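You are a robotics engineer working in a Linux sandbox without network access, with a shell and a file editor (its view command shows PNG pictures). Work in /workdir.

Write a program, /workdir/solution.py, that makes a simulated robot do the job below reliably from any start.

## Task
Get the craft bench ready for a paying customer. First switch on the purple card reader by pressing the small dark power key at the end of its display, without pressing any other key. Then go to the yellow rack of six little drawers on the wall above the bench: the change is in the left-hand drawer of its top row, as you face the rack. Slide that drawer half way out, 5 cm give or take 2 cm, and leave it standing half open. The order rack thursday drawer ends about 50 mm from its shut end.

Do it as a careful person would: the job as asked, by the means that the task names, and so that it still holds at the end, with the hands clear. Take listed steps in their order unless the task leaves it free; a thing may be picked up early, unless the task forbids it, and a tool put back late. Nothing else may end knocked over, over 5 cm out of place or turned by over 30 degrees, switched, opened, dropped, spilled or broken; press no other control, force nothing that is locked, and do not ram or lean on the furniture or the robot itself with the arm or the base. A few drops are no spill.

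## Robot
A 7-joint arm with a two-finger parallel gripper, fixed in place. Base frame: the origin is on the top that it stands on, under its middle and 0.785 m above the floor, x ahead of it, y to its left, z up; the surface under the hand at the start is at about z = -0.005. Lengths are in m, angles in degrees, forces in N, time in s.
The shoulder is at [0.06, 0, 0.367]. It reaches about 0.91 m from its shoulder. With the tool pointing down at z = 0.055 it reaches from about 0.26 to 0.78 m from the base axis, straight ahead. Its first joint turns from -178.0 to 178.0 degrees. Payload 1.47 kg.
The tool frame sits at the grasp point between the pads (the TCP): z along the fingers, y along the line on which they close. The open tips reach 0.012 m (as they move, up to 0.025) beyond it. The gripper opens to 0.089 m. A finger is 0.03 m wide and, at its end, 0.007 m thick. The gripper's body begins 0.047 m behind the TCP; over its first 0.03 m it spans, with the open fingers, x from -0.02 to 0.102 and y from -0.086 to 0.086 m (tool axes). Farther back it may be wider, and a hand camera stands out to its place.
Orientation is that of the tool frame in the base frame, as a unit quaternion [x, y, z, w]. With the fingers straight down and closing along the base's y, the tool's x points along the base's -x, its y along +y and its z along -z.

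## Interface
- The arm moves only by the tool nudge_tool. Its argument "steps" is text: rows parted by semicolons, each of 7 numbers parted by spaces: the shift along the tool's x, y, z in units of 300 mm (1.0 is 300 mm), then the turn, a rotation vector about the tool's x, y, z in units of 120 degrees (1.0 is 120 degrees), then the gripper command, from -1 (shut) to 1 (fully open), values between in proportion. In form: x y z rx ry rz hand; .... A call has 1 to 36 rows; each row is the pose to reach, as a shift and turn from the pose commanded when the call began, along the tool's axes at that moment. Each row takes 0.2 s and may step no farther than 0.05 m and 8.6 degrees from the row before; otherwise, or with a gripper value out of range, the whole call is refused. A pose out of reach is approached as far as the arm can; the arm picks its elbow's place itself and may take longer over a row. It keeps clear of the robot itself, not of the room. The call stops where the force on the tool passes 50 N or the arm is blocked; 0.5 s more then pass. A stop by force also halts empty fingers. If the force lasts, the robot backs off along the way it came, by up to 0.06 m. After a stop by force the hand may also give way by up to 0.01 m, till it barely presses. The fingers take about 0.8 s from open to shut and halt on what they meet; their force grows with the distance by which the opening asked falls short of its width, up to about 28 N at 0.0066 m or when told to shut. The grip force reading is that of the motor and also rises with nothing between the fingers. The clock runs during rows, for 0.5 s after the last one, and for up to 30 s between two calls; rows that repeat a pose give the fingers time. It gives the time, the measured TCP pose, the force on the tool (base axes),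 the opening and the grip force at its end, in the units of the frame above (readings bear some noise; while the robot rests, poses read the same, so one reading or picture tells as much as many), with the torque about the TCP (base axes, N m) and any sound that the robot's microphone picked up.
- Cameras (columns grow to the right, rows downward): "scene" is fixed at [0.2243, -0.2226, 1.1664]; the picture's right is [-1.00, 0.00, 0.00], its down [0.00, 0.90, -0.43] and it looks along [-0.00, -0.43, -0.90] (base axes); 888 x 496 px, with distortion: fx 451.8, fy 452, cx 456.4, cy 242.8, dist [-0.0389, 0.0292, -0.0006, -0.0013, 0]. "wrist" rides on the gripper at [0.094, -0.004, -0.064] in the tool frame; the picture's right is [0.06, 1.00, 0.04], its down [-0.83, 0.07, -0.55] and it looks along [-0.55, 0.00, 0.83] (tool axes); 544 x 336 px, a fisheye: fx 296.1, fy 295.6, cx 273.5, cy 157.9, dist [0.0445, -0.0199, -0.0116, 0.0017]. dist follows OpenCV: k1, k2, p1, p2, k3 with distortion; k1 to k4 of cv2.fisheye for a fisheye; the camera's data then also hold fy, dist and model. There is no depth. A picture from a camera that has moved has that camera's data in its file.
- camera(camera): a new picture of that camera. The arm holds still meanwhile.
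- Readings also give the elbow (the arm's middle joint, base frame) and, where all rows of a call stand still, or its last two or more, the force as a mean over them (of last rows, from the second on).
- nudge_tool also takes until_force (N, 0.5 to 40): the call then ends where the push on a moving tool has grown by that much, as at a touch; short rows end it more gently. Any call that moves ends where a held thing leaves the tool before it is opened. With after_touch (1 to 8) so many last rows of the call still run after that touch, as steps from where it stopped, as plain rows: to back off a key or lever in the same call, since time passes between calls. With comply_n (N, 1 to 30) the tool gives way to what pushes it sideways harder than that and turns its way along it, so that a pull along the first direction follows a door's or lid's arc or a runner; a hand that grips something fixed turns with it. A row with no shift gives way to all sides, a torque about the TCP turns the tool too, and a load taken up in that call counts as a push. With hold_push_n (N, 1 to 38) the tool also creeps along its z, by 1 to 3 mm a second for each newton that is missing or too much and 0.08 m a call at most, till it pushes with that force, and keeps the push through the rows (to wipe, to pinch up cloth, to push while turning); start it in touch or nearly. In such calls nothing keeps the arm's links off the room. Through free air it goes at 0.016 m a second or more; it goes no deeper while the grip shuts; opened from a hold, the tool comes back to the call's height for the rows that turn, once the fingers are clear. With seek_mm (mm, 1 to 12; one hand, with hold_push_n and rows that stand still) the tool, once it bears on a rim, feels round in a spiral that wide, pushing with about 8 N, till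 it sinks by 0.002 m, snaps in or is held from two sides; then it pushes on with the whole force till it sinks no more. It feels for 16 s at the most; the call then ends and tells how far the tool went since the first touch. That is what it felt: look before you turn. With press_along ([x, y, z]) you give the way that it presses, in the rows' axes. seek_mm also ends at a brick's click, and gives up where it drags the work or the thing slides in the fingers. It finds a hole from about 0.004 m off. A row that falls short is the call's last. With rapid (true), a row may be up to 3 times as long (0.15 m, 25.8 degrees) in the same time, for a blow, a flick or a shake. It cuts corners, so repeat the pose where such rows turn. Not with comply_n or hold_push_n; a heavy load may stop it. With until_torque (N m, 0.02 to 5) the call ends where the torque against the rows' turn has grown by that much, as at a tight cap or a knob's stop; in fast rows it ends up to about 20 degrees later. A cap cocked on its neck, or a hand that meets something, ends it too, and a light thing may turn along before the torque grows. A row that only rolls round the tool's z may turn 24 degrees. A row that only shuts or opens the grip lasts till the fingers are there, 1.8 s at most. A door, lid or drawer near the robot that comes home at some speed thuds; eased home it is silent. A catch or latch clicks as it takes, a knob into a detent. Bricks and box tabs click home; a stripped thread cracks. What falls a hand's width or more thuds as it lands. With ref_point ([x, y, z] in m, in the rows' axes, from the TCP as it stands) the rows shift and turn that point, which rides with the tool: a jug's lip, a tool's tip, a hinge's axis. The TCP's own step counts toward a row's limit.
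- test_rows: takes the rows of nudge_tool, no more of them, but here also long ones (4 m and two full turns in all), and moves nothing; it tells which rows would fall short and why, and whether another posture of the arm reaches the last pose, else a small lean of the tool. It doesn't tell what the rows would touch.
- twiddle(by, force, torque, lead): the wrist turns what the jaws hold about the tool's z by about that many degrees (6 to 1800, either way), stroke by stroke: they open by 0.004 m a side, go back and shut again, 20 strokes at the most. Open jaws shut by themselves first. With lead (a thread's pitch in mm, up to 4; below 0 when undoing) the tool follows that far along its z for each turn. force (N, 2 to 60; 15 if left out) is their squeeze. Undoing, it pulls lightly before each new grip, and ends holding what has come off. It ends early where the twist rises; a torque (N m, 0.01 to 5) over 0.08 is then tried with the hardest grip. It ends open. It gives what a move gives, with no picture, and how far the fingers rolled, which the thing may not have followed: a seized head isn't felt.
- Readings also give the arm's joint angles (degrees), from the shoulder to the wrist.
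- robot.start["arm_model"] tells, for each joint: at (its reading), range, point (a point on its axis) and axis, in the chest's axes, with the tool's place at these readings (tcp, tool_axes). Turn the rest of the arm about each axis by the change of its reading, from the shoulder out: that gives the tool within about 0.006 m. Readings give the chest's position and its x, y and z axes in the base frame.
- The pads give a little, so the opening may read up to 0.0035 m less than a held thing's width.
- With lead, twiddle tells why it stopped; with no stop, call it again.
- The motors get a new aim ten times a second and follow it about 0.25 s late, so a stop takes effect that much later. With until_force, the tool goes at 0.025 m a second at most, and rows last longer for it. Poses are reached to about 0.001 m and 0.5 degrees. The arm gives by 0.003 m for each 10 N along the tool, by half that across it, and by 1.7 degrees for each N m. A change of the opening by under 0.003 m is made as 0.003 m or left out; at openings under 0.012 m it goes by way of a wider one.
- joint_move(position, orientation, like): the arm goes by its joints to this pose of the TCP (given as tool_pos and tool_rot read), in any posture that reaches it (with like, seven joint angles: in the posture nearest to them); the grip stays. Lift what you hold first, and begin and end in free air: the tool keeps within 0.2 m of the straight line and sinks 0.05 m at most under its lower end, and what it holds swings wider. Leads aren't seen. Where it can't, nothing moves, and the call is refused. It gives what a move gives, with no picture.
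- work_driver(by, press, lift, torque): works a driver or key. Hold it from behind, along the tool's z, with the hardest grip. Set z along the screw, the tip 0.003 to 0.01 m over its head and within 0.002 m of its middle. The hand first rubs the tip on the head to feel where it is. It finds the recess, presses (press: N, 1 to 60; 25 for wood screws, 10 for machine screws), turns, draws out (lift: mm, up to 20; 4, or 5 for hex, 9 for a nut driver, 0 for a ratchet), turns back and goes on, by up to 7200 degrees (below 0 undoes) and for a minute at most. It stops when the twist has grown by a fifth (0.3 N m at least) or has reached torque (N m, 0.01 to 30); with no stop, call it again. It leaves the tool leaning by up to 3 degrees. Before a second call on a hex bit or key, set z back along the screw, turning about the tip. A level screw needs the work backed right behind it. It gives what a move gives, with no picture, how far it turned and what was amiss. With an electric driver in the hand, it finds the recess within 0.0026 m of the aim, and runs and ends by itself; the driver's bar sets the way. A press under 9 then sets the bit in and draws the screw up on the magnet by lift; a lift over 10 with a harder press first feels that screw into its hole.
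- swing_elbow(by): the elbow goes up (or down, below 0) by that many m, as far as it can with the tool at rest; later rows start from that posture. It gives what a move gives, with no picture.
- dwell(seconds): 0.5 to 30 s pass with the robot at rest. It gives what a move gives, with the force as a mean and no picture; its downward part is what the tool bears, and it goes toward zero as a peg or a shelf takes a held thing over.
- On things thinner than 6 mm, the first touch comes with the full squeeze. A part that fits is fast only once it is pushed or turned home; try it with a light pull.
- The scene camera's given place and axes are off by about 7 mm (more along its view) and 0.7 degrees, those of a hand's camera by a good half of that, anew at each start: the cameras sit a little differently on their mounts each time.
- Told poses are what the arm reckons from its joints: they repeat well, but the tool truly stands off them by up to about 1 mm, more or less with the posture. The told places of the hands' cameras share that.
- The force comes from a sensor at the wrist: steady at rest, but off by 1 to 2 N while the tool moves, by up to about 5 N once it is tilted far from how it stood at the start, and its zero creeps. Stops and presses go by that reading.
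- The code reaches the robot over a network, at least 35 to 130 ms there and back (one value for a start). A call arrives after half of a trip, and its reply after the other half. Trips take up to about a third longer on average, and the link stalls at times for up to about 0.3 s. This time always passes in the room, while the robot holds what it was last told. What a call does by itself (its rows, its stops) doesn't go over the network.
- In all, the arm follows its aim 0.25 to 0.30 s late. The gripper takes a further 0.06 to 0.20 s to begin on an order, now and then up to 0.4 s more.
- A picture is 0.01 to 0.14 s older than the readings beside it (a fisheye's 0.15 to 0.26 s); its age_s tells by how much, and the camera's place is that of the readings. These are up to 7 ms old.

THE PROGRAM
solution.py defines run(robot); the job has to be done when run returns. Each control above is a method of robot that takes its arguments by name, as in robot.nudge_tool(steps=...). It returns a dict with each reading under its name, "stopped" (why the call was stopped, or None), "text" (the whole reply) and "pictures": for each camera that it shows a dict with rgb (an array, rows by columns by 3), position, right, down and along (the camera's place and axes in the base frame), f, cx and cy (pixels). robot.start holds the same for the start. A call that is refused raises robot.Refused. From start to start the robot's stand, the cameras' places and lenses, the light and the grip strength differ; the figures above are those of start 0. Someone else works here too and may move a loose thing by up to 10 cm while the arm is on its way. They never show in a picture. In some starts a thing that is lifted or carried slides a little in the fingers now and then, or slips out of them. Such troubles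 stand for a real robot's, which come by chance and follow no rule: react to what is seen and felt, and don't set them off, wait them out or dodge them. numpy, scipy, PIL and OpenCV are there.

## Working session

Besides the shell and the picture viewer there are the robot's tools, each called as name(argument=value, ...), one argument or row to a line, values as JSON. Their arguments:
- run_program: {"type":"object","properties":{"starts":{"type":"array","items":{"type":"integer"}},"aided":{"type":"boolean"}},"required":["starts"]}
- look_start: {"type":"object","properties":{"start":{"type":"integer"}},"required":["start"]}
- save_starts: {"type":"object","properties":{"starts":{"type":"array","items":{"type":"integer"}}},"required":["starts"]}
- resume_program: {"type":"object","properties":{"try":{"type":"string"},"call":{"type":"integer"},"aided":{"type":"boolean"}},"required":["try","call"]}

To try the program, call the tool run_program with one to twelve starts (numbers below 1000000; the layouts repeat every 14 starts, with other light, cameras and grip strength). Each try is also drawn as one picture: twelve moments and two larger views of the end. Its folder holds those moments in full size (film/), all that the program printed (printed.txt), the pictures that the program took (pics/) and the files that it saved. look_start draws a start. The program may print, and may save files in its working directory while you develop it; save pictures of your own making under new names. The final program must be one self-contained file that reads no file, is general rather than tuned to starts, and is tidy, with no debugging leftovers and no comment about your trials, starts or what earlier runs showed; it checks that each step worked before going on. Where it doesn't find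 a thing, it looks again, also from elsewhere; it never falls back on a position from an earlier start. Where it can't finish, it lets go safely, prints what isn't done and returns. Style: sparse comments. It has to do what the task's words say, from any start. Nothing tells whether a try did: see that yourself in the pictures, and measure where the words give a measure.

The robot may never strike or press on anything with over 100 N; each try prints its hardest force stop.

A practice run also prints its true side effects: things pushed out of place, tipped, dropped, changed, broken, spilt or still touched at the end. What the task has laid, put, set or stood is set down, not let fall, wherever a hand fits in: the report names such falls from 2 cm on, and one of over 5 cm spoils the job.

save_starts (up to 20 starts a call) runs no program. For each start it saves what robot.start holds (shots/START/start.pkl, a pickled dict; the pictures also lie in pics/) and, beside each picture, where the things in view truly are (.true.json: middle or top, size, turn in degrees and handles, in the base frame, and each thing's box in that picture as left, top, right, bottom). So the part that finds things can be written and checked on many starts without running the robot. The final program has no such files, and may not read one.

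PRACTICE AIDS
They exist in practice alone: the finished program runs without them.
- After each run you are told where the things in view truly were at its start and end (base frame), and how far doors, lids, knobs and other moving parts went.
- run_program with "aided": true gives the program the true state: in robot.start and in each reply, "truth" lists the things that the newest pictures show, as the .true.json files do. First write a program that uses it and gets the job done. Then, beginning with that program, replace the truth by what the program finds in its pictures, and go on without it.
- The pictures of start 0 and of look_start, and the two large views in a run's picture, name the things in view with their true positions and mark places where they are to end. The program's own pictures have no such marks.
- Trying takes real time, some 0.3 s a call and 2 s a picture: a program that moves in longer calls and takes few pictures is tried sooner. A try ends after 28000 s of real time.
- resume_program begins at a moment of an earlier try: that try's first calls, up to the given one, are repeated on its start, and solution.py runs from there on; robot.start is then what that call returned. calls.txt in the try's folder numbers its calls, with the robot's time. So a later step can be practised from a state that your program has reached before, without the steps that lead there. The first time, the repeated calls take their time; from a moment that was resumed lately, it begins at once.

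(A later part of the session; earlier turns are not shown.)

```bash
cd /workdir && python3 -c "
from PIL import Image
a=Image.open('runs/028_start3011/pics/021_wrist.png').convert('RGB');b=Image.open('runs/028_start3011/pics/027_wrist.png').convert('RGB')
o=Image.new('RGB',(a.width*2,a.height));o.paste(a,(0,0));o.paste(b,(a.width,0));o=o.resize((int(o.width*1.6),int(o.height*1.6)),Image.LANCZOS);o.save('w/two_presses_3011.png')
"; sed -n 525,671p solution.py
```

```text
        reader = survey_reader(arm, reader)
        if reader is not None:
            return reader
    raise Failed("the card reader could not be measured")


def press(arm, key, force):
    """One push with the shut fingertips and straight off again, as every push toggles."""
    gap = arm.place[2] - TIP_REACH - key[2]
    deepest = gap + 0.008 + GIVE_PER_NEWTON * force
    depths = np.r_[np.linspace(0, deepest, 29)[1:], deepest - 0.015, deepest - 0.04]
    arm.at_work = True
    arm.run_rows([(-depth * UP, ZERO) for depth in depths], until_force=force, after_touch=2)
    arm.at_work = False


def has_stayed(reader, key):
    return reader is not None and np.linalg.norm(reader.at(*POWER_KEY) - key) < 0.008


def switch_on(arm):
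    arm.opening = 0.0
    forces = [7, 7, 10, 15, 24, 36]
    reader = None
    for _ in range(12):
        reader = reader or locate_reader(arm)
        key, axes = reader.at(*POWER_KEY), pressing_axes(arm, reader)
        arm.move(arm.viewpoint(reader.middle, axes, 0.21), axes)
        view, reader = sight_reader(arm, reader)
        if not has_stayed(reader, key):
            continue
        if is_lit(view, reader):
            return reader
        if not forces:
            break

        key, axes = reader.at(*POWER_KEY), pressing_axes(arm, reader)
        aim = key + 0.001 * reader.up - 0.002 * reader.right
        poised = arm.move(aim + (TIP_REACH + 0.025) * UP, axes, within=0.0015, step=0.02)
        reader = sight_reader(arm, reader)[1] if poised else None
        if has_stayed(reader, key):
            press(arm, key, forces.pop(0))
        else:
            arm.back_off(0.08)
    raise Failed("the card reader's display did not light up")


# ---------------------------------------------------------------- the drawer

def view_front(arm, rack, lift):
    """Three pictures side by side, the last from straight before the left-hand drawers."""
    axes = tool_axes(bearing(-rack.normal), 90)
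    front = rack.at(*LABELS[0]) + 0.2 * rack.normal + lift * UP
    views = []
    for side in (0.15, 0.075, 0.0):
        arm.move(front + side * rack.right, axes)
        views.append(arm.look())
    return views


def survey_rack(views, rack):
    likeness, rack = match_rack(views[1], rack)
    if likeness < 0.4:
        return None
    for _ in range(2):
        if rack is not None:
            rack = fit_rack(np.array([place_label(views, rack, label, 0.05) for label in LABELS]))
    return rack


def locate_rack(arm, towards):
    """The rack's front, looked for from more places if need be, and pictures of it."""
    for turn, height in ((0, 0.55), (-25, 0.62), (-55, 0.55), (-10, 0.48), (30, 0.55), (65, 0.55)):
        arm.stand_off(towards + turn, 0.5, height, 90)
        rough = find_rack(arm.look())
        if rough is None:
            continue
        for lift in (0.0, 0.03):
            views = view_front(arm, rough, lift)
            rack = survey_rack(views, rough)
            if rack is not None:
                return rack, views
    raise Failed("the yellow rack was not found")


def locate_drawer(arm, rack, views=None):
    """The middle of the top left drawer's label."""
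    for lift in (0.0, 0.025, -0.02):
        label = place_label(views or view_front(arm, rack, lift), rack, LABELS[0], 0.11)
        if np.linalg.norm(np.cross(label - rack.at(*LABELS[0]), rack.normal)) < 0.008:
            return label
        views = None
    raise Failed("the top left drawer could not be made out")


def slide_drawer(arm, rack, label, by):
    """Take the tab by its sides, slide the drawer outward by that much and let go."""
    axes = tool_axes(bearing(-rack.normal), 90)
    hold = label - TAB_DROP * rack.scale * UP + (TIP_REACH + 0.005) * rack.normal
    arm.opening = TAB_WIDTH * rack.scale + 0.022
    if not arm.move(hold + 0.035 * rack.normal, axes, within=0.003, step=0.025):
        raise Failed("the drawer is out of reach")

    arm.at_work = True
    free = arm.force
    for _ in range(3):
        reply = arm.nudge(hold - arm.place, step=0.002, until_force=4)
        if (arm.force - free) @ rack.normal > 2.5:
            arm.nudge(0.006 * rack.normal)
            break
        if not reply["stopped"]:
            break
    if (arm.place - hold) @ rack.normal < 0.011:
        arm.grip(0.0, comply_n=3)
        if abs(arm.width - TAB_WIDTH * rack.scale) < 0.01:
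            arm.nudge(by * rack.normal, step=0.003, rest=1, comply_n=8)
    arm.let_go()


def open_drawer(arm, towards):
    arm.stand_off(towards, 0.45, 0.3, 0)
    rack, views = locate_rack(arm, towards)
    label = locate_drawer(arm, rack, views)
    out = (label - rack.middle) @ rack.normal
    for _ in range(5):
        if abs(HALF_OUT - out) < 0.008:
            break
        slide_drawer(arm, rack, label, HALF_OUT - out)
        label = locate_drawer(arm, rack)
        out = (label - rack.middle) @ rack.normal
    if abs(HALF_OUT - out) > 0.018:
        raise Failed(f"the drawer stays {1000 * out:.0f} mm out")
    return out


def run(robot):
    arm = Arm(robot)
    to_do = ["switching on the card reader", "opening the drawer half way"]
    try:
        reader = switch_on(arm)
        to_do.pop(0)
        out = open_drawer(arm, bearing(reader.middle - SHOULDER))
        print(f"Done: the card reader is on and the drawer stands {1000 * out:.0f} mm out.")
    except (Failed, robot.Refused) as trouble:
        print(f"Not done: {' and '.join(to_do)} ({trouble}).")
        if arm.at_work:
            arm.let_go()
```

View /workdir/w/two_presses_3011.png

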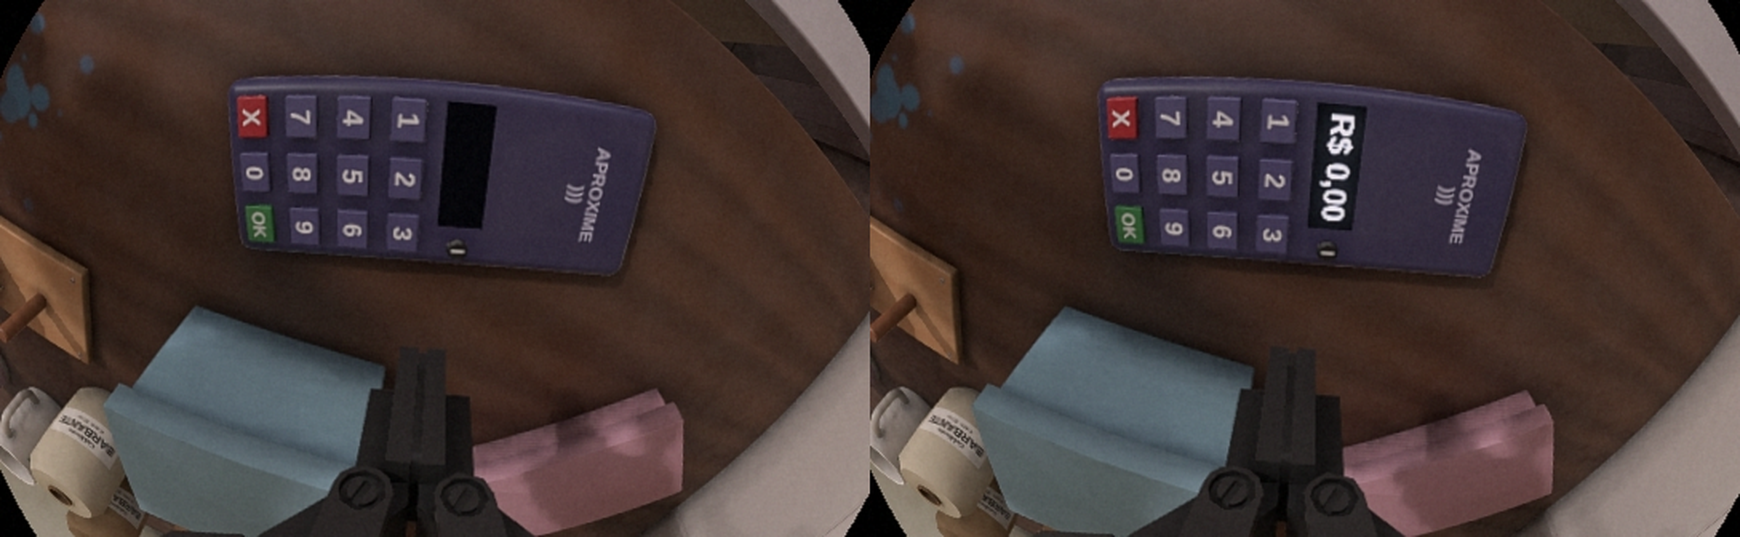

